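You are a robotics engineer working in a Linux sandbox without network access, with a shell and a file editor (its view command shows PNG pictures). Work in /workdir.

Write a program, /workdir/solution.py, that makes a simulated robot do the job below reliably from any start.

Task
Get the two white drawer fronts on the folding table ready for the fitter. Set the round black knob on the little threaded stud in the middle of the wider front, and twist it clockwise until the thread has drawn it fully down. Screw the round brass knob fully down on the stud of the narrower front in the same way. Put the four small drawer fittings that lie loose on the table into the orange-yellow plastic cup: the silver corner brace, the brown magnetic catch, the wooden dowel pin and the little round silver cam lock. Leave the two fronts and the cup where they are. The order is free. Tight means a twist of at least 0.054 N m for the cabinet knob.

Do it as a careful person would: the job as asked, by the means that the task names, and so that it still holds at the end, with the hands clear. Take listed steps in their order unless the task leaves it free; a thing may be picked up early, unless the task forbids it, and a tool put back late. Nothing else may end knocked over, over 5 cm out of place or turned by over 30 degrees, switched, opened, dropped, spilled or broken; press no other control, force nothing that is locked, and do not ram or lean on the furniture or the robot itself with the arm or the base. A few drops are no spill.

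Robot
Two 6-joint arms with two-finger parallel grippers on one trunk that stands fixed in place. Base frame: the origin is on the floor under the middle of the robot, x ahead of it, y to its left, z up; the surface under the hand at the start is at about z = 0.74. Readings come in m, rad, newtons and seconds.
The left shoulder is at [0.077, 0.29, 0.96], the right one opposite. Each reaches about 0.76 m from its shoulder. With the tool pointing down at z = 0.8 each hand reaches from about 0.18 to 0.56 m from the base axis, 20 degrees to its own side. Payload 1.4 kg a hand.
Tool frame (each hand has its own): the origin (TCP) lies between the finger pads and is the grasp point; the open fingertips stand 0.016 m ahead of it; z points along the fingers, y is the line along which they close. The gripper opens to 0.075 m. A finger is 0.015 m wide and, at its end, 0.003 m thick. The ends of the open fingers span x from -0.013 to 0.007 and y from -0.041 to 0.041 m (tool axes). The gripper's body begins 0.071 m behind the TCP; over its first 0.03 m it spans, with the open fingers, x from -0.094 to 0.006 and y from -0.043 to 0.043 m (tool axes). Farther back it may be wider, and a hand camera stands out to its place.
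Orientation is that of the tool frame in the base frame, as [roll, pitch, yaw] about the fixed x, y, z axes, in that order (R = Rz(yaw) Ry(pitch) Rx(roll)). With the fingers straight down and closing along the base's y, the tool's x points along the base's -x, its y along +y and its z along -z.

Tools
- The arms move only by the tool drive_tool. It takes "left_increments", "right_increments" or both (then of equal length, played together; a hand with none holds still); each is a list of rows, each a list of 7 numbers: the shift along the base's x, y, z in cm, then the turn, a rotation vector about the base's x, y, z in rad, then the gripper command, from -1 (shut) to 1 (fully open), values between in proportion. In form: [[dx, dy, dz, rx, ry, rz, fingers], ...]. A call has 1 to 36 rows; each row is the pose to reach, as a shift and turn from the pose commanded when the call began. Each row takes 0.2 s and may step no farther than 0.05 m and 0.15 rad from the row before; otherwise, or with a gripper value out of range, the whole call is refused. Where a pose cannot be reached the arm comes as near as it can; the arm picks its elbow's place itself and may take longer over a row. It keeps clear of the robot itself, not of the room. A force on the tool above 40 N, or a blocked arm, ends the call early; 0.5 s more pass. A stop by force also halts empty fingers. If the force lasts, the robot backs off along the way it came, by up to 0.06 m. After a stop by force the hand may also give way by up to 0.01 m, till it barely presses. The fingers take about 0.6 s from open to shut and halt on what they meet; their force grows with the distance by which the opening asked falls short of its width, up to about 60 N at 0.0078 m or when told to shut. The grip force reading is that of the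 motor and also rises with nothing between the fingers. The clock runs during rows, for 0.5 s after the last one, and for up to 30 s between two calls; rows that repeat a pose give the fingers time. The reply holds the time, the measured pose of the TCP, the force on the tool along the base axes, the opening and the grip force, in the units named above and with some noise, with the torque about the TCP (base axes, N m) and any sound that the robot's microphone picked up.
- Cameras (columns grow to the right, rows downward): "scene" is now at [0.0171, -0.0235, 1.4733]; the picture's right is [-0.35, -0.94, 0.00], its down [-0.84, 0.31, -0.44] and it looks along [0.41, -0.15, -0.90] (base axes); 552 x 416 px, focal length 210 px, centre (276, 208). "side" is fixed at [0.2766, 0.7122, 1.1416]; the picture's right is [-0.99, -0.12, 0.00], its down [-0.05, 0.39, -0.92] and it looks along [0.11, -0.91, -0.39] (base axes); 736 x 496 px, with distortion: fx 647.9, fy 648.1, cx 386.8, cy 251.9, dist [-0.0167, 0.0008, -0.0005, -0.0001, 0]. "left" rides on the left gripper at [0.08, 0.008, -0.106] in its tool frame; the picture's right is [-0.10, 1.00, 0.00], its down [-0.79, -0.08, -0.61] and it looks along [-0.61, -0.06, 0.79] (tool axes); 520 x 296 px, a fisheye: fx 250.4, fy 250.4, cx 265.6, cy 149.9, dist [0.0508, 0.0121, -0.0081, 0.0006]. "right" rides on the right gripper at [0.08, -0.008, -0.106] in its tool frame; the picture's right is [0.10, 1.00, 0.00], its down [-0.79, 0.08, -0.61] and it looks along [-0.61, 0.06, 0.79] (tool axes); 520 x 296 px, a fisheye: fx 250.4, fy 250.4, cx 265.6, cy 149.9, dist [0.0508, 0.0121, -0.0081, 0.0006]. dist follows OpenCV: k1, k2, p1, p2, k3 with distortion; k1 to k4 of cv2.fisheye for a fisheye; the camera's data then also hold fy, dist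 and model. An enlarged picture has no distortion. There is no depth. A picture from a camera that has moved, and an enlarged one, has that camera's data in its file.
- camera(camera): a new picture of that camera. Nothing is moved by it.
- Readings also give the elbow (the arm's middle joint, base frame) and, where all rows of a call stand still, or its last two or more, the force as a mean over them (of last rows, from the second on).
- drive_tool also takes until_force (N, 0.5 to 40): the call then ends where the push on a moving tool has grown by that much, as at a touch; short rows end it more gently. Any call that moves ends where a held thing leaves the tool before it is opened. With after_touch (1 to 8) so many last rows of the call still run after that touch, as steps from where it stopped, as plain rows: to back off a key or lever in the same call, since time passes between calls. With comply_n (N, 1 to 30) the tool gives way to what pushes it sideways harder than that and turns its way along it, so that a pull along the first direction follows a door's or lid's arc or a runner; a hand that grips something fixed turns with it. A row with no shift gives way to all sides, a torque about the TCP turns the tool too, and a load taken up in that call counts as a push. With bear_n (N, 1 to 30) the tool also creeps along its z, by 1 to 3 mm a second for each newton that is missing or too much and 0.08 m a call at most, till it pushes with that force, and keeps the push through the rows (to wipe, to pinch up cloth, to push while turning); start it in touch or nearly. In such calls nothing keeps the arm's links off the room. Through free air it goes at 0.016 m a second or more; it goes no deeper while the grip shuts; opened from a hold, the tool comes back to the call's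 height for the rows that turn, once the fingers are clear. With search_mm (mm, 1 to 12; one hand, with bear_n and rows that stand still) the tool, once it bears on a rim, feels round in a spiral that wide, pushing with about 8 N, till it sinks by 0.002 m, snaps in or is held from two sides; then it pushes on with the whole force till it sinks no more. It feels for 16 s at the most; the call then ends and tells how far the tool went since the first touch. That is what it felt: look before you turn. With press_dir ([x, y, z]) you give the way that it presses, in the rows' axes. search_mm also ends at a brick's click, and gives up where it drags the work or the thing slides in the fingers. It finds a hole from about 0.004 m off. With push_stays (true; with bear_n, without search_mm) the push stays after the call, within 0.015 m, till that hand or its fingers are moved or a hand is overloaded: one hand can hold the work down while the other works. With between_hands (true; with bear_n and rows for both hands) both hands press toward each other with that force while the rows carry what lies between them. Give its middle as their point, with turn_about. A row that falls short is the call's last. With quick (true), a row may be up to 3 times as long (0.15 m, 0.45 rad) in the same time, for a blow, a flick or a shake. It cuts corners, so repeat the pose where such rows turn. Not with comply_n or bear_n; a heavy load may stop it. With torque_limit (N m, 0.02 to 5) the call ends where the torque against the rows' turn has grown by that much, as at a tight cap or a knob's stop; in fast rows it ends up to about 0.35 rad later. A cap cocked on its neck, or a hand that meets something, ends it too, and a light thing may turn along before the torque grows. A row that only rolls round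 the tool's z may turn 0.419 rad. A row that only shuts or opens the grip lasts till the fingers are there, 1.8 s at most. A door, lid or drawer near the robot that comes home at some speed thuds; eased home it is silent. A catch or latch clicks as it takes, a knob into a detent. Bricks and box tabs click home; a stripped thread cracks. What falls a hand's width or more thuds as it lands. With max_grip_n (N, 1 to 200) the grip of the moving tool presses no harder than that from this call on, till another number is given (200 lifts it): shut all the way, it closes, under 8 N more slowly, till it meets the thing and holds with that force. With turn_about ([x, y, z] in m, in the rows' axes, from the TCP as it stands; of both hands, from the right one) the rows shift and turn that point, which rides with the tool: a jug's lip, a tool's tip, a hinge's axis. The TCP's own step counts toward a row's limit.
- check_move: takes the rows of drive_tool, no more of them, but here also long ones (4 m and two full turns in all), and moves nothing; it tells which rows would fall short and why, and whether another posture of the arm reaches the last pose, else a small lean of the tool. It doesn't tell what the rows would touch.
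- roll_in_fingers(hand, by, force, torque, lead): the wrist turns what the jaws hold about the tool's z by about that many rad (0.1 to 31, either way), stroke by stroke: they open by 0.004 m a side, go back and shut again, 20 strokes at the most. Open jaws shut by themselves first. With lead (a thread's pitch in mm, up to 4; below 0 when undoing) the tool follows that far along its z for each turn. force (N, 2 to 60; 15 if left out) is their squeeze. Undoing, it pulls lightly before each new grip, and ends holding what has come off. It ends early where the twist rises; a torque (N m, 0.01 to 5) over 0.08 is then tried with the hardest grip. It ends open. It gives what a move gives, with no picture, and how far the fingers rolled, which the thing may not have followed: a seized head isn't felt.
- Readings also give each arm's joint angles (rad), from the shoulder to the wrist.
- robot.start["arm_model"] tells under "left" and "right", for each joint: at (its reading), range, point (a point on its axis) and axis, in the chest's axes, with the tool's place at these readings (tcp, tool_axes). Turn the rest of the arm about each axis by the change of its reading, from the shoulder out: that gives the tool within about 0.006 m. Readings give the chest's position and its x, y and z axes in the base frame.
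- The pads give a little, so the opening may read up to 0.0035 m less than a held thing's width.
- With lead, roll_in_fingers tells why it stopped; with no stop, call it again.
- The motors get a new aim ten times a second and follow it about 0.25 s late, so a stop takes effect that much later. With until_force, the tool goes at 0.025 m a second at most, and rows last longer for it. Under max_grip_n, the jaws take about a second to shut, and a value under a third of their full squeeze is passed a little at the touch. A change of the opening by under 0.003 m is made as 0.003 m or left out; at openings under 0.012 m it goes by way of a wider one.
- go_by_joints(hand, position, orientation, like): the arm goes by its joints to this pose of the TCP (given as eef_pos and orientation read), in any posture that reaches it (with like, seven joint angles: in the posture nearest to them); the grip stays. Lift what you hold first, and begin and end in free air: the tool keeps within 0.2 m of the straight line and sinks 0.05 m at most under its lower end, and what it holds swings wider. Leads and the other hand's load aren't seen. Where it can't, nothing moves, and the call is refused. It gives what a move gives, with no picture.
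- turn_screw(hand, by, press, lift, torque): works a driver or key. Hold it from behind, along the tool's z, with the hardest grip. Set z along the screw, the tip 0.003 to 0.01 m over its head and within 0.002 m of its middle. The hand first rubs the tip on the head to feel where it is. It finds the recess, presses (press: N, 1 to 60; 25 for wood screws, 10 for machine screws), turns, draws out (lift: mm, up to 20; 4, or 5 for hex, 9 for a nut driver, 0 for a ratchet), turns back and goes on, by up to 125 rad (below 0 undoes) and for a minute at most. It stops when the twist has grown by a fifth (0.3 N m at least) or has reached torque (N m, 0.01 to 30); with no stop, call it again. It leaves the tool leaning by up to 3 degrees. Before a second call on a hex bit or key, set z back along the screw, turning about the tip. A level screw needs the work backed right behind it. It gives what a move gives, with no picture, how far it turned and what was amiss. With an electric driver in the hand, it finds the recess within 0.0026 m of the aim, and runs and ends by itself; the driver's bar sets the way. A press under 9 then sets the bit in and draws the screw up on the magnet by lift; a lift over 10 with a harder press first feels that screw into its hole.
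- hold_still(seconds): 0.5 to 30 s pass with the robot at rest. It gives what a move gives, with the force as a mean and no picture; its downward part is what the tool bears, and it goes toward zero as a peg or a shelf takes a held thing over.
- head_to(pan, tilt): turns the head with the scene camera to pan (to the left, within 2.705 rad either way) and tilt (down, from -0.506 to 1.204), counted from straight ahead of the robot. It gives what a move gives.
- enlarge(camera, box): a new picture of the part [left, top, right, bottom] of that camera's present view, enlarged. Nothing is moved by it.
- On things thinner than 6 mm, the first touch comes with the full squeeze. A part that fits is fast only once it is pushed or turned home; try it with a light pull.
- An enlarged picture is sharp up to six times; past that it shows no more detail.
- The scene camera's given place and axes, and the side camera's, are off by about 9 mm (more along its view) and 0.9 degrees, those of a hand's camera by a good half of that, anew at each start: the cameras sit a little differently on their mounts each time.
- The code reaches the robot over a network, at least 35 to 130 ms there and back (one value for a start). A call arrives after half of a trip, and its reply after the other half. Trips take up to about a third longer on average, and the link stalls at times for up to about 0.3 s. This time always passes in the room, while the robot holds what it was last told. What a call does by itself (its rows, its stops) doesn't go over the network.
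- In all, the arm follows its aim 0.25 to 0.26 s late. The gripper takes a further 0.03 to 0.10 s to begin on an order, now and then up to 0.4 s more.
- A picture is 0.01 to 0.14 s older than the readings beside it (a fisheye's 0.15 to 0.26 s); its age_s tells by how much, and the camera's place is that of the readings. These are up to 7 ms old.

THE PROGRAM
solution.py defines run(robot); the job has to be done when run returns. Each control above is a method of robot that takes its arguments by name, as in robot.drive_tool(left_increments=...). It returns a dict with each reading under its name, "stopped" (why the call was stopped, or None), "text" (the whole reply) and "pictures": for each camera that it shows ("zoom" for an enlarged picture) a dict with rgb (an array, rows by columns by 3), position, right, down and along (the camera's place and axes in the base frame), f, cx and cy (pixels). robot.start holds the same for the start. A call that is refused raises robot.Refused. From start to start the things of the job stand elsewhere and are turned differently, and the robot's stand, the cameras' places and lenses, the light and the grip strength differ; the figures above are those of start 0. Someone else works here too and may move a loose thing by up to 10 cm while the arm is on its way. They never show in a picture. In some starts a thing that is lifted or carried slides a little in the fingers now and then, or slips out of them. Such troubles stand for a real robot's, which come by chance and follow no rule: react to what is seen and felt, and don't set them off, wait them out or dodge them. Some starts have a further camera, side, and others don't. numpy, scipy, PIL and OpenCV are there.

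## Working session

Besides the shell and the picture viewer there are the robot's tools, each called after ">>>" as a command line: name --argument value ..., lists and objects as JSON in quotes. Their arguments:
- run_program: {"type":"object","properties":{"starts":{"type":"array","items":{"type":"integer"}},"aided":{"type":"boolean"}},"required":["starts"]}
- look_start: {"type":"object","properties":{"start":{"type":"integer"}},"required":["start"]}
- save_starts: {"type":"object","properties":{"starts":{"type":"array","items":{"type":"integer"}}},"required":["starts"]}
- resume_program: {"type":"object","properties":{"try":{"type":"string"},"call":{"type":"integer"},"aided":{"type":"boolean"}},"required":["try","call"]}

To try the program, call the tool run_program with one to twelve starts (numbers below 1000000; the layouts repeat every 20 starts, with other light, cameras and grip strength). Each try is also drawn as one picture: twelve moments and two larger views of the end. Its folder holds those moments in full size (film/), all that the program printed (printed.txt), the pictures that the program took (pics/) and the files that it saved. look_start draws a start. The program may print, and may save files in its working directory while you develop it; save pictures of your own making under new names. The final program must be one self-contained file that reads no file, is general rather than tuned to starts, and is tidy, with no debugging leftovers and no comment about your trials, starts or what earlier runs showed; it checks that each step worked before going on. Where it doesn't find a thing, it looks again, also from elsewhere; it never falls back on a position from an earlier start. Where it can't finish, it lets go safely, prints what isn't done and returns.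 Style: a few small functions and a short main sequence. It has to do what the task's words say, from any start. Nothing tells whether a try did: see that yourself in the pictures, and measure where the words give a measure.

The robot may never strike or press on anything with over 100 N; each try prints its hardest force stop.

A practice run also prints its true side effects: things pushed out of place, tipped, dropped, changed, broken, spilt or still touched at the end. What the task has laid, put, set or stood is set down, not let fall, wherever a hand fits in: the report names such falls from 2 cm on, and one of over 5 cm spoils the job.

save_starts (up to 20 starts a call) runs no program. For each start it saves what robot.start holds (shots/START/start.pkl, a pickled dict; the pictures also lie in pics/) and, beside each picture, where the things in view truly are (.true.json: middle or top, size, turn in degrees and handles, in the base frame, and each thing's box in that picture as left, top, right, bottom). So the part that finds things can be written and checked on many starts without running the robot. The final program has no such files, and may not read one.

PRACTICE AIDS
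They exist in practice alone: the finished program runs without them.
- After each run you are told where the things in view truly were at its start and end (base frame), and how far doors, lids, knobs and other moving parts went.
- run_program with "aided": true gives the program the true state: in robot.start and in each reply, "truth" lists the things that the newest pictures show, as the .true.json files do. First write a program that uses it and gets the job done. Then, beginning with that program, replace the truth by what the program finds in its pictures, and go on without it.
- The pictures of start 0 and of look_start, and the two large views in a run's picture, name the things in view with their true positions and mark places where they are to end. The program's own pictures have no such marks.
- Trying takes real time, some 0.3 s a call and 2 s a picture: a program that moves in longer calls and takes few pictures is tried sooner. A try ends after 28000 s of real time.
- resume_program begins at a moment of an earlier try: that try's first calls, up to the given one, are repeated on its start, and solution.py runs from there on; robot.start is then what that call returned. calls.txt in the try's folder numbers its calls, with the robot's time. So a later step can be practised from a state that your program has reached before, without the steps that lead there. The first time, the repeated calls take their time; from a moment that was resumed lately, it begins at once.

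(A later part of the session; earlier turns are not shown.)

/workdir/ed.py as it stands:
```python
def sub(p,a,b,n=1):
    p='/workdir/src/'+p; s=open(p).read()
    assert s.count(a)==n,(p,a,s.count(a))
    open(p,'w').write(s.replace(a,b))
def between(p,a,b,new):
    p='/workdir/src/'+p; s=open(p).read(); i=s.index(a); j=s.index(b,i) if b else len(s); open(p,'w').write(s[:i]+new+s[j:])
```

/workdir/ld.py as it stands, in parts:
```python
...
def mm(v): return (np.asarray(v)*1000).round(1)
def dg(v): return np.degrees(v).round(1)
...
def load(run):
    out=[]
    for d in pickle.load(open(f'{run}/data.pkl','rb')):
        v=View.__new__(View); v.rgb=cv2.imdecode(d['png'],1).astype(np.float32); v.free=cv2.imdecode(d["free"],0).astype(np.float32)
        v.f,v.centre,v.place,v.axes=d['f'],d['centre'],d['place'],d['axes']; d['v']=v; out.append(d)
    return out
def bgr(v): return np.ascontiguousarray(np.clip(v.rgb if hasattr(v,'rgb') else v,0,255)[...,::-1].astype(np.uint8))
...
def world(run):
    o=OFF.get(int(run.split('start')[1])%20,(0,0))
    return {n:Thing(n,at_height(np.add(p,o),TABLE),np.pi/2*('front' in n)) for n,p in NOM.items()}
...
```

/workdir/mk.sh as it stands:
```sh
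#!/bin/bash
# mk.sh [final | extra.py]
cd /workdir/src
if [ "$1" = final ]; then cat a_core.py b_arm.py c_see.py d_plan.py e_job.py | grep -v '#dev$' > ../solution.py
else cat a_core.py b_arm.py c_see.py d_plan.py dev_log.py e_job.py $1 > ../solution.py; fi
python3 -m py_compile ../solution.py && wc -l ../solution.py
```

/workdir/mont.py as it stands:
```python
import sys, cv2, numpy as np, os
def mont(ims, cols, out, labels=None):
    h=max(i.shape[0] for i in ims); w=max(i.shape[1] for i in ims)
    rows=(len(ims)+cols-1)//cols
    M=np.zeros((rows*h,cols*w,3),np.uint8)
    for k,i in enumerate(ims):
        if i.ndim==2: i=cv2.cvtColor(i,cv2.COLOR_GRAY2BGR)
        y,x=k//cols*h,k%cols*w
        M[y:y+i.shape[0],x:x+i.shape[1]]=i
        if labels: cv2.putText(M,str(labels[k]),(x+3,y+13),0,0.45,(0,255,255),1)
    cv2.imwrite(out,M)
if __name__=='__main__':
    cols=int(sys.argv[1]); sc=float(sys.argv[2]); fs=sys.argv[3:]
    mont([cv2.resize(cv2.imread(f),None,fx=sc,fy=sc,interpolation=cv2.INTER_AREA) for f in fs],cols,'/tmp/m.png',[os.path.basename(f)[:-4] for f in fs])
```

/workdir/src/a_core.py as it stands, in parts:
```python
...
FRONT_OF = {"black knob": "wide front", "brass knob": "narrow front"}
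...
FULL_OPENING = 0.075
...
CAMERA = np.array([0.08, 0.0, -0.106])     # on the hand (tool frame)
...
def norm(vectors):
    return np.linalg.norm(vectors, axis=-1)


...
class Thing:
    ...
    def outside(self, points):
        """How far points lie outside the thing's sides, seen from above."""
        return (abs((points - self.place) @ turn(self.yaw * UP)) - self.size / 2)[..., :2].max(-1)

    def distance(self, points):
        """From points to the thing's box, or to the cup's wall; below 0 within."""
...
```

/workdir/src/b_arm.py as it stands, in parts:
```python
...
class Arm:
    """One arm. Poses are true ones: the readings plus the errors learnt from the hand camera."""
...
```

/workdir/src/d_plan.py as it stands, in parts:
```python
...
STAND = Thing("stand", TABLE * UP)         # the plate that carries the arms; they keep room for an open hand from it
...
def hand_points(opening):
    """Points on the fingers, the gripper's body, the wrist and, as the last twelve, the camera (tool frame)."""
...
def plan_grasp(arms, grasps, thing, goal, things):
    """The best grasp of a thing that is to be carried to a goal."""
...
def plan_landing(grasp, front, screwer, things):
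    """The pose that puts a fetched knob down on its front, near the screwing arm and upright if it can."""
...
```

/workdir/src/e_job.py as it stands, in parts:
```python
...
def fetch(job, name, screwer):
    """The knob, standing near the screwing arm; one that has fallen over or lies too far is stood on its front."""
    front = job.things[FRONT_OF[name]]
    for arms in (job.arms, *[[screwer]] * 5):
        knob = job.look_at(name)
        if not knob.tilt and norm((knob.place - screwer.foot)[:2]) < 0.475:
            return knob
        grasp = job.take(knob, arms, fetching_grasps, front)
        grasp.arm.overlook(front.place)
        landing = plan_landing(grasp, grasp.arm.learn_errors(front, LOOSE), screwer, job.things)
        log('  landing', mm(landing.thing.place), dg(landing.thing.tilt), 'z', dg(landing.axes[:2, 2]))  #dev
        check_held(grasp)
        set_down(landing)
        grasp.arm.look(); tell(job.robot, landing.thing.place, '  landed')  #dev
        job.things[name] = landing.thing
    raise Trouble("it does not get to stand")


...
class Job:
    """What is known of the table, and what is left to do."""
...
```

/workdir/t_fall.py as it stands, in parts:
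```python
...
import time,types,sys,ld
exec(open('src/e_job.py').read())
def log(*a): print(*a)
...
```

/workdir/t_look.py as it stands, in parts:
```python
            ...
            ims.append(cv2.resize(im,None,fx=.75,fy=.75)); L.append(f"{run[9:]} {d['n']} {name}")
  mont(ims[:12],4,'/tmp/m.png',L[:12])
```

```bash
cd /workdir && python3 - <<'E'
from ed import *
sub('e_job.py','''    """The knob, standing near the screwing arm; one that has fallen over or lies too far is stood on its front."""''','''    """The knob, standing handy for the screwing arm.

    One that has fallen over, is too far, or was tried in vain close by the stand is first stood on its front."""''')
sub('e_job.py','''        if not knob.tilt and norm((knob.place - screwer.foot)[:2]) < 0.475:''','''        hemmed_in = job.failures[name] and STAND.outside(knob.place) < 0.075
        if not knob.tilt and not hemmed_in and norm((knob.place - screwer.foot)[:2]) < 0.475:''')
E
cat src/dev_skew.py | head -30; cat > t_x.py <<'E'
from ld import *
import types
r=types.SimpleNamespace(start=pickle.load(open('shots/16/start.pkl','rb'))); arms=[Arm(r,'left'),Arm(r,'right')]
for dx in (-0.03,-0.02,-0.012,-0.006,0,0.008,0.016):
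    W=world('start16')
    for t in W.values(): t.place=t.place+[dx,0,0]
    for n,a in (('black knob',arms[1]),('brass knob',arms[0])):
        try:
            g=plan_grasp(arms,fetching_grasps,W[n],W[FRONT_OF[n]].place,W)
            l=plan_landing(g,W[FRONT_OF[n]],a,W)
            print(n,mm(W[n].place[0]),g.arm.side,'z',dg(g.axes[:2,2]),'cam',mm(g.tcp+g.axes@CAMERA),'open',mm(g.opening),'room',mm(STAND.distance(g.tcp+hand_points(FULL_OPENING)@g.axes.T).min()),'sight',mm(STAND.distance(g.tcp+np.outer(np.linspace(.25,1,12),g.axes@CAMERA)).min()),'land',mm(l.thing.place),dg(l.thing.tilt),dg(l.axes[:2,2]))
        except Trouble as e: print(n,dx,e)
E
python3 t_x.py
```

```text
_fg=fetching_grasps; WANT=[0]
def fetching_grasps(arm,knob):
    for c,g in _fg(arm,knob):
        sk=0 if knob.round else np.arcsin(abs(g.axes[:,1]@turn(knob.yaw*UP)[:,1]))
        yield c-6*sk+(0 if knob.round else 10*abs(sk-WANT[0])),g
_close=close_on
def close_on(g):
    try: _close(g)
    finally: g.arm.look(); tell(g.arm.robot,g.tcp,'  closed w %.4f'%g.arm.read('width'))
def run(robot):
    robot=Spy(robot); job=Job(robot); job.to_do=list(FRONT_OF); rng=np.random.default_rng(int(abs(robot.start['left_eef_pos'][0])*1e5))
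    job.survey(0)
    for name,want in (('black knob',.3),('brass knob',.6),('black knob',.6),('brass knob',.3)):
        try:
            log('==',name,want)
            front=job.things[FRONT_OF[name]]; arm=min(job.arms,key=lambda a:norm(front.place-a.foot)); WANT[0]=0
            g=job.take(fetch(job,name,arm),[arm],screwing_grasps,front)
            p=at_height(front.place+[-.13,0,0],TABLE) if front.place[0]>.45 else front.to_world([-.06*np.sign(front.place[1])*np.sign(np.sin(front.yaw)),0,.019])
            ax=arm.facing(p,rng.uniform(-1.4,1.4),.7); tcp=p-underside(g.held()@ax.T)
            set_down(replace(g,tcp=tcp,axes=ax)); robot.hold_still(seconds=3)
            job.failures[name]=1; job.survey(0); job.look_closer(); WANT[0]=want; log('-- fallen')
            job.things[name]=fetch(job,name,arm); log('OK'); print('ok',name,want)
        except (Trouble,robot.Refused,KeyError) as e:
            print(name,want,repr(e)); log('TROUBLE',e)
            for a in job.arms: withdraw(a)
            job.survey(0); job.look_closer()
        dump(robot)
    for a in job.arms: withdraw(a)
black knob 190.0 right z [-27.5   0. ] cam [ 168.4 -200.   889.3] open 58.0 room 8.9 sight 7.7 land [ 296.  -366.4  759. ] 0.0 [-26.4   7.4]
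brass knob 190.0 right z [-27.5   0. ] cam [168.4 -20.  889.3] open 58.0 room 8.9 sight 7.7 land [296. -30. 759.] 0.0 [-27.4   1.3]
black knob 200.0 right z [-27.5   0. ] cam [ 178.4 -200.   889.3] open 58.0 room 18.9 sight 17.5 land [ 306.  -366.4  759. ] 0.0 [-26.5   7.2]
brass knob 200.0 right z [-27.5   0. ] cam [178.4 -20.  889.3] open 58.0 room 18.9 sight 17.5 land [306. -30. 759.] 0.0 [-27.4   1.9]
black knob 208.0 right z [-22.3   0. ] cam [ 173.8 -200.   886.6] open 58.0 room 22.5 sight 15.5 land [ 382.  -366.4  759. ] 0.0 [-21.9   4.5]
brass knob 208.0 right z [-22.3   0. ] cam [173.8 -20.  886.6] open 58.0 room 22.5 sight 15.5 land [314. -30. 759.] 0.0 [-22.2   1.9]
black knob 214.0 right z [-22.3   0. ] cam [ 179.8 -200.   886.6] open 58.0 room 22.5 sight 21.3 land [ 388.  -366.4  759. ] 0.0 [-21.9   4.4]
brass knob 214.0 right z [-22.3   0. ] cam [179.8 -20.  886.6] open 58.0 room 22.5 sight 21.3 land [320. -30. 759.] 0.0 [-22.2   2.1]
black knob 220.0 right z [-16.9   0. ] cam [ 173.6 -200.   882.6] open 58.0 room 16.9 sight 15.7 land [ 394.  -366.4  759. ] 0.0 [-16.6   3.3]
brass knob 220.0 right z [-16.9   0. ] cam [173.6 -20.  882.6] open 58.0 room 16.9 sight 15.7 land [326. -30. 759.] 0.0 [-15.9  -5.7]
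black knob 228.0 right z [-16.9   0. ] cam [ 181.6 -200.   882.6] open 58.0 room 17.0 sight 23.4 land [ 402.  -366.4  759. ] 0.0 [-16.6   3.2]
brass knob 228.0 right z [-16.9   0. ] cam [181.6 -20.  882.6] open 58.0 room 17.0 sight 23.4 land [334. -30. 759.] 0.0 [-16.8   2.1]
black knob 236.0 right z [0. 0.] cam [ 205.4 -273.9  862. ] open 58.0 room 12.0 sight 40.4 land [ 410.  -366.4  759. ] 0.0 [0. 0.]
brass knob 236.0 right z [0. 0.] cam [205.4 -93.9 862. ] open 58.0 room 12.0 sight 40.4 land [342. -30. 759.] 0.0 [0. 0.]
```

```bash
cd /workdir && cat > src/dev_near.py <<'E'


FITTINGS=()
_init=Job.__init__
def _new(s,r):
    _init(s,r)
    forced=int(r.start['pictures']['scene']['rgb'].sum())%2
    print('forced',forced)
    if forced: s.failures.update(list(FRONT_OF))
Job.__init__=_new
E
./mk.sh dev_near.py
```

```text
1466 ../solution.py
```

>>> run_program --starts '[236,239,256,259,276,279,296,299,316,319,336,339]' --aided true

```text
start 236: the program ran to its end; ended at 659 s after 363 calls; force stops 0; side effects: none; picture: runs/026_start236/film.png
truly, at the start (base frame, m): deep drawer front middle [0.36, -0.26, 0.749], turned 90.0 degrees; small drawer front middle [0.35, 0.04, 0.749], turned 90.0 degrees; corner brace middle [0.49, -0.3, 0.746], turned 0.0 degrees; parts cup middle [0.51, -0.11, 0.77], turned 0.0 degrees; magnetic catch middle [0.49, -0.23, 0.746], turned 0.0 degrees; dowel pin middle [0.48, 0.01, 0.745], turned 0.0 degrees; cam lock middle [0.48, 0.08, 0.746], turned 0.0 degrees; cabinet knob middle [0.22, -0.02, 0.754], turned 0.0 degrees; cabinet knob middle [0.22, -0.2, 0.754], turned 0.0 degrees
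truly, at the end (base frame, m): deep drawer front middle [0.356, -0.259, 0.749], turned 86.0 degrees; small drawer front middle [0.348, 0.043, 0.749], turned 88.0 degrees; corner brace middle [0.49, -0.3, 0.746], turned 0.0 degrees; parts cup middle [0.51, -0.11, 0.77], turned 0.0 degrees; magnetic catch middle [0.49, -0.23, 0.746], turned 0.0 degrees; dowel pin middle [0.48, 0.01, 0.745], turned 0.0 degrees; cam lock middle [0.48, 0.08, 0.746], turned 0.0 degrees; cabinet knob middle [0.356, -0.259, 0.774], turned 91.0 degrees; claw hammer middle [0.57, -0.516, 0.754], turned 12.0 degrees
forced 0
brass knob: the brass knob does not look as it should
Done.

start 239: the program ran to its end; ended at 880 s after 509 calls; force stops 0; side effects: none; picture: runs/026_start239/film.png
truly, at the start (base frame, m): deep drawer front middle [0.36, -0.26, 0.749], turned 90.0 degrees; small drawer front middle [0.35, 0.04, 0.749], turned 90.0 degrees; corner brace middle [0.49, -0.3, 0.746], turned 0.0 degrees; parts cup middle [0.51, -0.11, 0.77], turned 0.0 degrees; magnetic catch middle [0.49, -0.23, 0.746], turned 0.0 degrees; dowel pin middle [0.48, 0.01, 0.745], turned 0.0 degrees; cam lock middle [0.48, 0.08, 0.746], turned 0.0 degrees; cabinet knob middle [0.22, -0.02, 0.754], turned 0.0 degrees; cabinet knob middle [0.22, -0.2, 0.754], turned 0.0 degrees
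truly, at the end (base frame, m): deep drawer front middle [0.362, -0.26, 0.749], turned 88.0 degrees; small drawer front middle [0.354, 0.039, 0.749], turned 86.0 degrees; corner brace middle [0.49, -0.3, 0.746], turned 0.0 degrees; parts cup middle [0.51, -0.11, 0.77], turned 0.0 degrees; magnetic catch middle [0.49, -0.23, 0.746], turned 0.0 degrees; dowel pin middle [0.48, 0.01, 0.745], turned 0.0 degrees; cam lock middle [0.48, 0.08, 0.746], turned 0.0 degrees; cabinet knob middle [0.362, -0.26, 0.774], turned 110.0 degrees; claw hammer middle [0.57, -0.516, 0.754], turned 12.0 degrees; oak tread sample middle [0.6, 0.28, 0.75], turned 3.0 degrees; sash brush middle [0.441, -0.8, 0.748], turned 0.0 degrees
truly, parts that move: heat pump remote power button slides from 0 (shut) to 3 (open) mm: -0 at the start, -0 to -0 on the way, -0 at the end
forced 0
black knob: the hand does not get to its place
brass knob: stopped in row 6 (left hand): the held thing left the tool; the commanded pose is now the measured one
Done.

start 256: the program ran to its end; ended at 463 s after 264 calls; force stops 0; side effects: none; picture: runs/026_start256/film.png
truly, at the start (base frame, m): deep drawer front middle [0.36, -0.26, 0.749], turned 90.0 degrees; small drawer front middle [0.35, 0.04, 0.749], turned 90.0 degrees; corner brace middle [0.49, -0.3, 0.746], turned 0.0 degrees; parts cup middle [0.51, -0.11, 0.77], turned 0.0 degrees; magnetic catch middle [0.49, -0.23, 0.746], turned 0.0 degrees; dowel pin middle [0.48, 0.01, 0.745], turned 0.0 degrees; cam lock middle [0.48, 0.08, 0.746], turned 0.0 degrees; cabinet knob middle [0.22, -0.02, 0.754], turned 0.0 degrees; cabinet knob middle [0.22, -0.2, 0.754], turned 0.0 degrees
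truly, at the end (base frame, m): deep drawer front middle [0.361, -0.259, 0.749], turned 89.0 degrees; small drawer front middle [0.359, 0.041, 0.749], turned 87.0 degrees; corner brace middle [0.49, -0.3, 0.746], turned 0.0 degrees; parts cup middle [0.51, -0.11, 0.77], turned 0.0 degrees; magnetic catch middle [0.49, -0.23, 0.746], turned 0.0 degrees; dowel pin middle [0.48, 0.01, 0.745], turned 0.0 degrees; cam lock middle [0.48, 0.08, 0.746], turned 0.0 degrees; cabinet knob middle [0.361, -0.259, 0.774], turned 61.0 degrees; claw hammer middle [0.57, -0.516, 0.754], turned 12.0 degrees
forced 0
Done.

start 259: the program ran to its end; ended at 782 s after 433 calls; force stops 0; side effects: none; picture: runs/026_start259/film.png
truly, at the start (base frame, m): deep drawer front middle [0.36, -0.26, 0.749], turned 90.0 degrees; small drawer front middle [0.35, 0.04, 0.749], turned 90.0 degrees; corner brace middle [0.49, -0.3, 0.746], turned 0.0 degrees; parts cup middle [0.51, -0.11, 0.77], turned 0.0 degrees; magnetic catch middle [0.49, -0.23, 0.746], turned 0.0 degrees; dowel pin middle [0.48, 0.01, 0.745], turned 0.0 degrees; cam lock middle [0.48, 0.08, 0.746], turned 0.0 degrees; cabinet knob middle [0.22, -0.02, 0.754], turned 0.0 degrees; cabinet knob middle [0.22, -0.2, 0.754], turned 0.0 degrees
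truly, at the end (base frame, m): deep drawer front middle [0.36, -0.258, 0.749], turned 87.0 degrees; small drawer front middle [0.354, 0.044, 0.749], turned 87.0 degrees; corner brace middle [0.49, -0.3, 0.746], turned 0.0 degrees; parts cup middle [0.51, -0.11, 0.77], turned 0.0 degrees; magnetic catch middle [0.49, -0.23, 0.746], turned 0.0 degrees; dowel pin middle [0.48, 0.01, 0.745], turned 0.0 degrees; cam lock middle [0.48, 0.08, 0.746], turned 0.0 degrees; cabinet knob middle [0.36, -0.258, 0.774], turned 107.0 degrees; claw hammer middle [0.57, -0.516, 0.754], turned 12.0 degrees; sash brush middle [0.441, -0.8, 0.748], turned 0.0 degrees; oak tread sample middle [0.6, 0.28, 0.75], turned 3.0 degrees
forced 1
brass knob: the hand has touched nothing
Done.

start 276: the program ran to its end; ended at 692 s after 380 calls; force stops 0; side effects: none; picture: runs/026_start276/film.png
truly, at the start (base frame, m): deep drawer front middle [0.36, -0.26, 0.749], turned 90.0 degrees; small drawer front middle [0.35, 0.04, 0.749], turned 90.0 degrees; corner brace middle [0.49, -0.3, 0.746], turned 0.0 degrees; parts cup middle [0.51, -0.11, 0.77], turned 0.0 degrees; magnetic catch middle [0.49, -0.23, 0.746], turned 0.0 degrees; dowel pin middle [0.48, 0.01, 0.745], turned 0.0 degrees; cam lock middle [0.48, 0.08, 0.746], turned 0.0 degrees; cabinet knob middle [0.22, -0.02, 0.754], turned 0.0 degrees; cabinet knob middle [0.22, -0.2, 0.754], turned 0.0 degrees
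truly, at the end (base frame, m): deep drawer front middle [0.362, -0.259, 0.749], turned 86.0 degrees; small drawer front middle [0.349, 0.043, 0.749], turned 87.0 degrees; corner brace middle [0.49, -0.3, 0.746], turned 0.0 degrees; parts cup middle [0.51, -0.11, 0.77], turned 0.0 degrees; magnetic catch middle [0.49, -0.23, 0.746], turned 0.0 degrees; dowel pin middle [0.48, 0.01, 0.745], turned 0.0 degrees; cam lock middle [0.48, 0.08, 0.746], turned 0.0 degrees; cabinet knob middle [0.362, -0.259, 0.774], turned 109.0 degrees; claw hammer middle [0.57, -0.516, 0.754], turned 12.0 degrees; sash brush middle [0.441, -0.8, 0.748], turned 0.0 degrees
forced 1
brass knob: the fingertips do not stand out
Done.

start 279: the program ran to its end; ended at 1088 s after 622 calls; force stops 0; side effects: none; picture: runs/026_start279/film.png
truly, at the start (base frame, m): deep drawer front middle [0.36, -0.26, 0.749], turned 90.0 degrees; small drawer front middle [0.35, 0.04, 0.749], turned 90.0 degrees; corner brace middle [0.49, -0.3, 0.746], turned 0.0 degrees; parts cup middle [0.51, -0.11, 0.77], turned 0.0 degrees; magnetic catch middle [0.49, -0.23, 0.746], turned 0.0 degrees; dowel pin middle [0.48, 0.01, 0.745], turned 0.0 degrees; cam lock middle [0.48, 0.08, 0.746], turned 0.0 degrees; cabinet knob middle [0.22, -0.02, 0.754], turned 0.0 degrees; cabinet knob middle [0.22, -0.2, 0.754], turned 0.0 degrees
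truly, at the end (base frame, m): deep drawer front middle [0.36, -0.261, 0.749], turned 88.0 degrees; small drawer front middle [0.353, 0.041, 0.749], turned 86.0 degrees; corner brace middle [0.49, -0.3, 0.746], turned 0.0 degrees; parts cup middle [0.51, -0.11, 0.77], turned 0.0 degrees; magnetic catch middle [0.49, -0.23, 0.746], turned 0.0 degrees; dowel pin middle [0.48, 0.01, 0.745], turned 0.0 degrees; cam lock middle [0.48, 0.08, 0.746], turned 0.0 degrees; cabinet knob middle [0.36, -0.261, 0.774], turned 108.0 degrees; claw hammer middle [0.57, -0.516, 0.754], turned 12.0 degrees; sash brush middle [0.441, -0.8, 0.748], turned 0.0 degrees; oak tread sample middle [0.6, 0.28, 0.75], turned 3.0 degrees
forced 0
black knob: the black knob is not where it was
brass knob: the brass knob does not look as it should
brass knob: stopped in row 6 (left hand): the held thing left the tool; the commanded pose is now the measured one
Done.

start 296: the program ran to its end; ended at 489 s after 275 calls; force stops 0; side effects: none; picture: runs/026_start296/film.png
truly, at the start (base frame, m): deep drawer front middle [0.36, -0.26, 0.749], turned 90.0 degrees; small drawer front middle [0.35, 0.04, 0.749], turned 90.0 degrees; corner brace middle [0.49, -0.3, 0.746], turned 0.0 degrees; parts cup middle [0.51, -0.11, 0.77], turned 0.0 degrees; magnetic catch middle [0.49, -0.23, 0.746], turned 0.0 degrees; dowel pin middle [0.48, 0.01, 0.745], turned 0.0 degrees; cam lock middle [0.48, 0.08, 0.746], turned 0.0 degrees; cabinet knob middle [0.22, -0.02, 0.754], turned 0.0 degrees; cabinet knob middle [0.22, -0.2, 0.754], turned 0.0 degrees
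truly, at the end (base frame, m): deep drawer front middle [0.359, -0.26, 0.749], turned 88.0 degrees; small drawer front middle [0.354, 0.046, 0.749], turned 87.0 degrees; corner brace middle [0.49, -0.3, 0.746], turned 0.0 degrees; parts cup middle [0.51, -0.11, 0.77], turned 0.0 degrees; magnetic catch middle [0.49, -0.23, 0.746], turned 0.0 degrees; dowel pin middle [0.48, 0.01, 0.745], turned 0.0 degrees; cam lock middle [0.48, 0.08, 0.746], turned 0.0 degrees; cabinet knob middle [0.359, -0.26, 0.774], turned 60.0 degrees; claw hammer middle [0.57, -0.516, 0.754], turned 12.0 degrees; sash brush middle [0.441, -0.8, 0.748], turned 0.0 degrees
forced 0
Done.

start 299: the program ran to its end; ended at 727 s after 396 calls; force stops 0; side effects: none; picture: runs/026_start299/film.png
truly, at the start (base frame, m): deep drawer front middle [0.36, -0.26, 0.749], turned 90.0 degrees; small drawer front middle [0.35, 0.04, 0.749], turned 90.0 degrees; corner brace middle [0.49, -0.3, 0.746], turned 0.0 degrees; parts cup middle [0.51, -0.11, 0.77], turned 0.0 degrees; magnetic catch middle [0.49, -0.23, 0.746], turned 0.0 degrees; dowel pin middle [0.48, 0.01, 0.745], turned 0.0 degrees; cam lock middle [0.48, 0.08, 0.746], turned 0.0 degrees; cabinet knob middle [0.22, -0.02, 0.754], turned 0.0 degrees; cabinet knob middle [0.22, -0.2, 0.754], turned 0.0 degrees
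truly, at the end (base frame, m): deep drawer front middle [0.36, -0.258, 0.749], turned 87.0 degrees; small drawer front middle [0.35, 0.04, 0.749], turned 90.0 degrees; corner brace middle [0.49, -0.3, 0.746], turned 0.0 degrees; parts cup middle [0.51, -0.11, 0.77], turned 0.0 degrees; magnetic catch middle [0.49, -0.23, 0.746], turned 0.0 degrees; dowel pin middle [0.48, 0.01, 0.745], turned 0.0 degrees; cam lock middle [0.48, 0.08, 0.746], turned 0.0 degrees; cabinet knob middle [0.36, -0.258, 0.774], turned 108.0 degrees; claw hammer middle [0.57, -0.516, 0.754], turned 12.0 degrees; sash brush middle [0.441, -0.8, 0.748], turned 0.0 degrees
truly, parts that move: heat pump remote power button slides from 0 (shut) to 3 (open) mm: -0 at the start, -0 to -0 on the way, -0 at the end; heat pump remote warmer button slides from 0 (shut) to 3 (open) mm: -0 at the start, -0 to -0 on the way, -0 at the end
forced 1
brass knob: the fingertips do not stand out
brass knob: the fingertips do not stand out
brass knob: the fingertips do not stand out
brass knob: the fingertips do not stand out
brass knob: the fingertips do not stand out
Not done: brass knob.

start 316: the program ran to its end; ended at 501 s after 286 calls; force stops 0; side effects: none; picture: runs/026_start316/film.png
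truly, at the start (base frame, m): deep drawer front middle [0.36, -0.26, 0.749], turned 90.0 degrees; small drawer front middle [0.35, 0.04, 0.749], turned 90.0 degrees; corner brace middle [0.49, -0.3, 0.746], turned 0.0 degrees; parts cup middle [0.51, -0.11, 0.77], turned 0.0 degrees; magnetic catch middle [0.49, -0.23, 0.746], turned 0.0 degrees; dowel pin middle [0.48, 0.01, 0.745], turned 0.0 degrees; cam lock middle [0.48, 0.08, 0.746], turned 0.0 degrees; cabinet knob middle [0.22, -0.02, 0.754], turned 0.0 degrees; cabinet knob middle [0.22, -0.2, 0.754], turned 0.0 degrees
truly, at the end (base frame, m): deep drawer front middle [0.359, -0.26, 0.749], turned 87.0 degrees; small drawer front middle [0.35, 0.045, 0.749], turned 87.0 degrees; corner brace middle [0.49, -0.3, 0.746], turned 0.0 degrees; parts cup middle [0.51, -0.11, 0.77], turned 0.0 degrees; magnetic catch middle [0.49, -0.23, 0.746], turned 0.0 degrees; dowel pin middle [0.48, 0.01, 0.745], turned 0.0 degrees; cam lock middle [0.48, 0.08, 0.746], turned 0.0 degrees; cabinet knob middle [0.359, -0.26, 0.774], turned 60.0 degrees; claw hammer middle [0.57, -0.516, 0.754], turned 12.0 degrees
forced 0
Done.

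start 319: the program ran to its end; ended at 538 s after 317 calls; force stops 0; side effects: none; picture: runs/026_start319/film.png
truly, at the start (base frame, m): deep drawer front middle [0.36, -0.26, 0.749], turned 90.0 degrees; small drawer front middle [0.35, 0.04, 0.749], turned 90.0 degrees; corner brace middle [0.49, -0.3, 0.746], turned 0.0 degrees; parts cup middle [0.51, -0.11, 0.77], turned 0.0 degrees; magnetic catch middle [0.49, -0.23, 0.746], turned 0.0 degrees; dowel pin middle [0.48, 0.01, 0.745], turned 0.0 degrees; cam lock middle [0.48, 0.08, 0.746], turned 0.0 degrees; cabinet knob middle [0.22, -0.02, 0.754], turned 0.0 degrees; cabinet knob middle [0.22, -0.2, 0.754], turned 0.0 degrees
truly, at the end (base frame, m): deep drawer front middle [0.36, -0.259, 0.749], turned 89.0 degrees; small drawer front middle [0.354, 0.04, 0.749], turned 88.0 degrees; corner brace middle [0.49, -0.3, 0.746], turned 0.0 degrees; parts cup middle [0.51, -0.11, 0.77], turned 0.0 degrees; magnetic catch middle [0.49, -0.23, 0.746], turned 0.0 degrees; dowel pin middle [0.48, 0.01, 0.745], turned 0.0 degrees; cam lock middle [0.48, 0.08, 0.746], turned 0.0 degrees; cabinet knob middle [0.36, -0.259, 0.774], turned 61.0 degrees; claw hammer middle [0.57, -0.516, 0.754], turned 12.0 degrees
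forced 0
Done.

start 336: the program ran to its end; ended at 744 s after 406 calls; force stops 0; side effects: none; picture: runs/026_start336/film.png
truly, at the start (base frame, m): deep drawer front middle [0.36, -0.26, 0.749], turned 90.0 degrees; small drawer front middle [0.35, 0.04, 0.749], turned 90.0 degrees; corner brace middle [0.49, -0.3, 0.746], turned 0.0 degrees; parts cup middle [0.51, -0.11, 0.77], turned 0.0 degrees; magnetic catch middle [0.49, -0.23, 0.746], turned 0.0 degrees; dowel pin middle [0.48, 0.01, 0.745], turned 0.0 degrees; cam lock middle [0.48, 0.08, 0.746], turned 0.0 degrees; cabinet knob middle [0.22, -0.02, 0.754], turned 0.0 degrees; cabinet knob middle [0.22, -0.2, 0.754], turned 0.0 degrees; claw hammer middle [0.57, -0.516, 0.754], turned 12.0 degrees
truly, at the end (base frame, m): deep drawer front middle [0.359, -0.258, 0.749], turned 89.0 degrees; small drawer front middle [0.35, 0.04, 0.749], turned 90.0 degrees; corner brace middle [0.49, -0.3, 0.746], turned 0.0 degrees; parts cup middle [0.51, -0.11, 0.77], turned 0.0 degrees; magnetic catch middle [0.49, -0.23, 0.746], turned 0.0 degrees; dowel pin middle [0.48, 0.01, 0.745], turned 0.0 degrees; cam lock middle [0.48, 0.08, 0.746], turned 0.0 degrees; cabinet knob middle [0.359, -0.258, 0.774], turned 112.0 degrees; claw hammer middle [0.57, -0.516, 0.754], turned 12.0 degrees
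forced 1
brass knob: the fingertips are not where they should be
brass knob: the fingertips are not where they should be
brass knob: the fingertips are not where they should be
brass knob: the fingertips are not where they should be
brass knob: the fingertips are not where they should be
Not done: brass knob.

start 339: the program ran to its end; ended at 627 s after 357 calls; force stops 0; side effects: none; picture: runs/026_start339/film.png
truly, at the start (base frame, m): deep drawer front middle [0.36, -0.26, 0.749], turned 90.0 degrees; small drawer front middle [0.35, 0.04, 0.749], turned 90.0 degrees; corner brace middle [0.49, -0.3, 0.746], turned 0.0 degrees; parts cup middle [0.51, -0.11, 0.77], turned 0.0 degrees; magnetic catch middle [0.49, -0.23, 0.746], turned 0.0 degrees; dowel pin middle [0.48, 0.01, 0.745], turned 0.0 degrees; cam lock middle [0.48, 0.08, 0.746], turned 0.0 degrees; cabinet knob middle [0.22, -0.02, 0.754], turned 0.0 degrees; cabinet knob middle [0.22, -0.2, 0.754], turned 0.0 degrees; claw hammer middle [0.57, -0.516, 0.754], turned 12.0 degrees
truly, at the end (base frame, m): deep drawer front middle [0.361, -0.258, 0.749], turned 87.0 degrees; small drawer front middle [0.359, 0.049, 0.749], turned 85.0 degrees; corner brace middle [0.49, -0.3, 0.746], turned 0.0 degrees; parts cup middle [0.51, -0.11, 0.77], turned 0.0 degrees; magnetic catch middle [0.49, -0.23, 0.746], turned 0.0 degrees; dowel pin middle [0.48, 0.01, 0.745], turned 0.0 degrees; cam lock middle [0.48, 0.08, 0.746], turned 0.0 degrees; cabinet knob middle [0.361, -0.258, 0.774], turned 60.0 degrees; claw hammer middle [0.57, -0.516, 0.754], turned 12.0 degrees; sash brush middle [0.441, -0.8, 0.748], turned 0.0 degrees
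forced 0
brass knob: the hand does not get to its place
Done.
```

```bash
cd /workdir && for s in 236 239 259 279 339; do echo "#### $s"; grep -v "learn \|surprise\|    fine\|to turn\|found\|^fronts" runs/026_start$s/dev.txt | grep -B9 "TROUBLE" | cut -c1-170; done
```

```text
#### 236
   spot black knob 0.89 [-2.1 -2. ] 0.0
   round black knob [ 2.3  0.2 -2.9] [0.1 0.1] 0.99
  gap 1.2 foot [ 340.5 -279.5  760.1] front [ 340.4 -277.7  739.9] 85.2 # 134 [('deep d', [0.356, -0.259, 0.749], 86.0, 0, 0.74), ('cabine', [0.356, -0.259, 0.774], 91.0,
== brass knob 135 371 251.6
mount left [ 0.3  7.7 -0.4]
  grasp left [208.  -35.6 770. ] z [0. 0.] y [14.5 55.4  0. ] 60.0 tilt 0.0
   spot brass knob 0.88 [0.7 0.3] 0.0
   spot brass knob 0.6 [ 0.8 -1.5] 0.0
   round brass knob [ 0.4 -0.9 -2.7] [ -3.9 -10.2] 0.49
TROUBLE brass knob the brass knob does not look as it should 165
#### 239
== black knob 8 33 7.4
mount right [-2.7  0.9  7.9]
  grasp right [ 230.6 -196.5  770. ] z [0. 0.] y [-52.2  23.7   0. ] 60.0 tilt 0.0
   spot black knob 0.95 [ 0. -0.] 0.0
   spot black knob 0.94 [ 1.  -0.3] 0.0
   round black knob [ 0.3  1.2 -1.9] [-0.1  0.1] 0.95
TROUBLE black knob the hand does not get to its place 38
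--
  grasp left [228.1 -16.2 770. ] z [0. 0.] y [50.6 26.9  0. ] 60.0 tilt 0.0
   spot brass knob 0.87 [-2.3 -1.6] 0.0
   spot brass knob 0.88 [-0.  -1.3] 0.0
   round brass knob [-0.6  0.5  1.2] [ 0.3 -4.3] 0.89
    settled 1 [-0.4  0.1 -0.4] [-4.4  0.7 -4.7]
   spot brass knob 0.83 [-0.7  0.4] 0.0
   round brass knob [ 0.  -0.1  0. ] [ 0.2 -0.8] 0.89
  gripped # 273 t 447.2 tcp [226.  -16.7 768.6] z [-0.4  0.3] j6 0.026 F [-1.8  2.8  2. ] T [-0.02 -0.05  0.  ] w 0.0304 22.9
   # 274 drive_tool STOP stopped in row 6 (left hand): the held thing left the tool; the commanded pose is now the measured one
TROUBLE brass knob stopped in row 6 (left hand): the held thing left the tool; the commanded pose is now the measured one 274
#### 259
  in hand [-2.8 -0.4 28.8] [-0.1 -0.2] tcp [351.2  37.3 821.2]
    settled 6 [-0.2  1.   0.1] [-0.1 -2.4 -0.1]
   spot brass knob 0.51 [2.2 3.4] 0.0
   round brass knob [-0.8  0.1  1.3] [0.3 0. ] 1.0
  in hand [-3.2 -0.1 28.7] [-0.  -0.3] tcp [348.   34.7 800.9]
  over [-0.2  1.4 13.3] # 256 [('small ', [0.35, 0.04, 0.749], 90.0, 0, 0.74), ('cabine', [0.349, 0.04, 0.788], 108.0, 1, 0.773)]
  down 1.0 -2.7 # 257 t 459.9 tcp [345.   34.3 793.2] z [-0.4  0.4] j6 1.723 F [-2.3  1.2  0.8] T [ 0.03 -0.02 -0.01] w 0.0308 22.3
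  down 4.0 -5.6 # 258 t 461.5 tcp [347.9  34.3 790.3] z [0.  0.3] j6 1.728 F [-2.5  1.   0.1] T [ 0.01  0.04 -0.03] w 0.0308 21.6
  down 7.0 -6.9 # 259 t 462.9 tcp [348.9  33.  788.9] z [ 0.6 -0.4] j6 1.719 F [ 0.6 -1.   0.3] T [ 0.03 -0.03  0.04] w 0.0308 21.9
TROUBLE brass knob the hand has touched nothing 259
#### 279
== black knob 8 45 7.5
mount right [-0.9  0.5  4.7]
  grasp right [ 207.8 -203.4  770. ] z [0. 0.] y [-15.8  55.1   0. ] 60.0 tilt 0.0
   spot black knob 0.9 [-0.3 -0.7] 0.0
   spot black knob 0.5 [0. 0.] 0.0
   round black knob [-0.1  0.4 -0.7] [0.1 0. ] 0.62
    settled 2 [-0.2 -0.1  0.1] [-2.   2.  -4.9]
   spot black knob 0.0 [0. 0.] 0.0
TROUBLE black knob the black knob is not where it was 42
--
== brass knob 202 532 351.7
mount left [ 2.  -5.8 -3.3]
  grasp left [209.9 -23.3 770. ] z [0. 0.] y [29.3 49.2  0. ] 60.0 tilt 0.0
   spot brass knob 0.87 [ 0.1 -0.8] 0.0
   spot brass knob 0.86 [-0.4 -1.7] 0.0
   round brass knob [-1.3  0.7  2.1] [0.  0.8] 0.9
    settled 3 [ 0.2 -0.5  0.9] [-3.3 -2.4  1.6]
   spot brass knob 0.43 [ 0. -0.] 0.0
   round brass knob [ 0.9 -0.3 -1.4] [-6.2 -1.7] 0.48
TROUBLE brass knob the brass knob does not look as it should 238
--
  grasp left [317.7 -34.1 789. ] z [0. 0.] y [45.4 35.   0. ] 60.0 tilt 0.0
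   spot brass knob 0.89 [-1.7 -0.4] 0.0
   spot brass knob 0.84 [-0.2 -1.6] 0.0
   round brass knob [-0.4  0.4  2.2] [ 0. -0.] 0.98
    settled 2 [0.7 0.  0.6] [ 2.9 -5.  -3. ]
   spot brass knob 0.76 [0.1 0.8] 0.0
   round brass knob [ 0.7 -0.5 -0.5] [-0.1  0. ] 0.98
  gripped # 331 t 555.2 tcp [316.2 -34.8 790.6] z [0.  0.2] j6 0.021 F [-2.2  1.8  2.8] T [-0.07 -0.09  0.01] w 0.0307 24.3
   # 332 drive_tool STOP stopped in row 6 (left hand): the held thing left the tool; the commanded pose is now the measured one
TROUBLE brass knob stopped in row 6 (left hand): the held thing left the tool; the commanded pose is now the measured one 332
#### 339
   round black knob [ 1.   0.1 -2.4] [0.1 0.2] 1.0
  gap 1.2 foot [ 370.1 -250.   760.6] front [ 369.8 -248.   740.4] 87.2 # 126 [('deep d', [0.361, -0.258, 0.749], 87.0, 0, 0.74), ('cabine', [0.361, -0.258, 0.774], 60.0,
== brass knob 127 325 226.0
    rest 0.004
mount left [-5.5  2.8  2.7]
  grasp left [228.7 -10.6 770. ] z [0. 0.] y [50.3 27.3  0. ] 60.0 tilt 0.0
   spot brass knob 0.88 [-2.3 -2.8] 0.0
   spot brass knob 0.9 [ 0.5 -1.1] 0.0
   round brass knob [-0.7  0.8  2. ] [ 0.3 -3.4] 0.98
TROUBLE brass knob the hand does not get to its place 158
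```

```bash
cd /workdir && cat > t_x.py <<'E'
from ld import *
ims=[]
for s in (276,299,336):
  D=[d for d in load(f'runs/026_start{s}') if d['tag']=='mount'][:3]
  for d in D:
    im=bgr(d['v']); cv2.putText(im,f"{s} {d['meta']['side']} {d['n']}",(5,20),0,0.7,(0,255,0),2); ims.append(cv2.resize(im,(300,300)))
while len(ims)%3: ims.append(0*ims[0])
cv2.imwrite('/tmp/m.png',np.vstack([np.hstack(ims[i:i+3]) for i in range(0,len(ims),3)]))
E
python3 t_x.py
```

```text
(no output)
```

View /tmp/m.png

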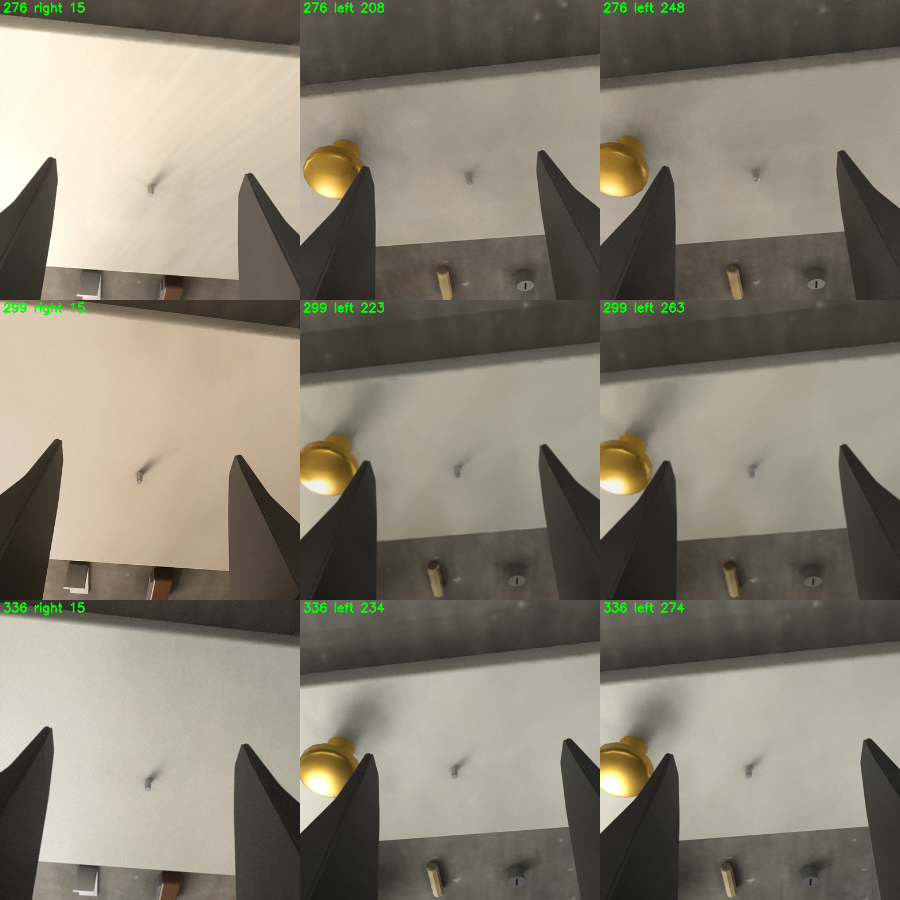

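```bash
cd /workdir && grep -v "learn \|surprise\|    fine\|to turn\|^fronts" runs/026_start259/dev.txt | grep -B28 -A22 "TROUBLE" | cut -c1-200; sed -n '255,268p' runs/026_start259/calls.txt | cut -c1-260; grep -l "touched nothing" runs/*/printed.txt
```

```text
  landed # 197 [('cabine', [0.33, -0.029, 0.773], -4.0, 0, 0.759)]
  look brass knob [(0.88, 330, -32, 761, 0, 0), (0.72, 338, -24, 761, 316, 68), (0.55, 329, -34, 761, 138, 102), (0.4, 340, -21, 761, 0, 180)]
    # 200 [('cabine', [0.33, -0.029, 0.773], -4.0, 0, 0.759)]
mount left [-1.8 -6.1 12.9]
  grasp left [331.3 -31.1 789. ] z [0. 0.] y [44.3 36.3  0. ] 60.0 tilt 0.0
   spot brass knob 0.94 [-0.4 -2.3] 0.0
   spot brass knob 0.86 [-1.9 -2.9] 0.0
   round brass knob [-0.7  0.6  1.2] [-0.  -0.1] 0.84
    settled 2 [-0.4  0.6 -0.6] [ 0.7  1.3 -0.4]
   spot brass knob 0.82 [1.8 1.2] 0.0
   round brass knob [-0.1  0.1 -0. ] [0.2 0.1] 0.83
    settled 1 [-0.3  0.2 -1.2] [ 4.3  0.3 -4.4]
  gripped # 238 t 427.2 tcp [329.6 -34.  788.7] z [-0.   0.2] j6 0.031 F [-1.9  1.   1.5] T [ 0.02 -0.06  0.05] w 0.0308 22.3
  swings [ 1.8 -1.8]
    settled 2 [0.7 0.2 0.3] [ 3.2 -0.6  2.1]
  stud [350.5  37.  759. ] # 247 [('small ', [0.35, 0.04, 0.749], 90.0, 0, 0.74), ('cabine', [0.352, 0.042, 0.808], 108.0, 1, 0.793)]
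   spot stud 0.56 [-0.5 -1. ] 0.0
   spot brass knob 0.54 [2.7 3.1] 0.0
   round brass knob [-1.2  0.4  1.2] [0.2 0.1] 1.0
  in hand [-2.8 -0.4 28.8] [-0.1 -0.2] tcp [351.2  37.3 821.2]
    settled 6 [-0.2  1.   0.1] [-0.1 -2.4 -0.1]
   spot brass knob 0.51 [2.2 3.4] 0.0
   round brass knob [-0.8  0.1  1.3] [0.3 0. ] 1.0
  in hand [-3.2 -0.1 28.7] [-0.  -0.3] tcp [348.   34.7 800.9]
  over [-0.2  1.4 13.3] # 256 [('small ', [0.35, 0.04, 0.749], 90.0, 0, 0.74), ('cabine', [0.349, 0.04, 0.788], 108.0, 1, 0.773)]
  down 1.0 -2.7 # 257 t 459.9 tcp [345.   34.3 793.2] z [-0.4  0.4] j6 1.723 F [-2.3  1.2  0.8] T [ 0.03 -0.02 -0.01] w 0.0308 22.3
  down 4.0 -5.6 # 258 t 461.5 tcp [347.9  34.3 790.3] z [0.  0.3] j6 1.728 F [-2.5  1.   0.1] T [ 0.01  0.04 -0.03] w 0.0308 21.6
  down 7.0 -6.9 # 259 t 462.9 tcp [348.9  33.  788.9] z [ 0.6 -0.4] j6 1.719 F [ 0.6 -1.   0.3] T [ 0.03 -0.03  0.04] w 0.0308 21.9
TROUBLE brass knob the hand has touched nothing 259
  down 1.0 -0.7 # 263 t 474.7 tcp [329.  -34.7 789.4] z [-0. -0.] j6 0.03 F [0.5 0.  1.3] T [0.02 0.05 0.05] w 0.0308 21.9
  down 4.0 -1.7 # 264 t 476.3 tcp [330.  -33.2 788.4] z [-0.1  0.3] j6 0.037 F [-3.7  3.6  2.1] T [-0.05  0.    0.01] w 0.0308 21.9
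  found cup [(0.67, 508, -114, 740, 0, '*'), (0.67, 508, -113, 740, 0), (0.19, 296, -58, 759, 0)]
  found black knob [(0.89, 359, -262, 759, 0, '*'), (0.89, 359, -262, 759, 0), (0.26, 122, -399, 740, 0), (0.24, 454, -302, 740, 0)]
  found brass knob [(0.91, 328, -34, 759, 0, '*'), (0.9, 329, -34, 759, 0), (0.57, 339, -36, 759, 261, 't68'), (0.53, 335, -34, 759, 0, 't180')]
== brass knob 277 763 491.2
  look brass knob [(0.85, 331, -31, 759, 0, 0), (0.7, 338, -23, 759, 314, 68), (0.55, 329, -32, 759, 140, 102), (0.39, 340, -19, 759, 0, 180)]
    # 299 [('cabine', [0.33, -0.03, 0.773], -4.0, 0, 0.759)]
    rest 0.004
  grasp left [331.  -31.3 789. ] z [0. 0.] y [44.3 36.3  0. ] 60.0 tilt 0.0
   spot brass knob 0.94 [-1.9 -2. ] 0.0
   spot brass knob 0.84 [-1.1 -3.1] 0.0
   round brass knob [-0.9  1.2  1.9] [-0.  -0.1] 0.85
    settled 3 [-0.1  0.5 -1. ] [ 3.8 -0.1  2.7]
   spot brass knob 0.8 [1.8 1.2] 0.0
   round brass knob [-0.2 -0.1 -0.3] [0.1 0.2] 0.83
    settled 3 [ 0.6 -0.5  0.4] [-0.6  0.3  1.7]
  gripped # 337 t 599.1 tcp [328.4 -33.6 788.7] z [-0.3 -0. ] j6 0.033 F [ 1.8 -3.8  1. ] T [ 0.1  -0.03 -0.01] w 0.0306 24.2
  swings [ 1.8 -1.8]
    settled 1 [-0.7  0.1 -1.3] [-5.4 -1.5  2.3]
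  stud [348.8  36.5 759.1] # 345 [('small ', [0.35, 0.04, 0.749], 90.0, 0, 0.74), ('cabine', [0.351, 0.042, 0.807], 107.0, 0, 0.792)]
   spot stud 0.54 [0.2 0.1] 0.0
255 458.0 s hold_still
256 458.1 s enlarge
257 459.9 s drive_tool
258 461.5 s drive_tool
259 462.9 s drive_tool
260 464.9 s drive_tool
261 469.7 s drive_tool
262 471.5 s drive_tool
263 474.7 s drive_tool
264 476.3 s drive_tool
265 477.5 s drive_tool
266 479.7 s drive_tool
267 481.3 s drive_tool
268 482.9 s drive_tool
runs/011_start50/printed.txt
runs/018_start133/printed.txt
runs/026_start259/printed.txt
```

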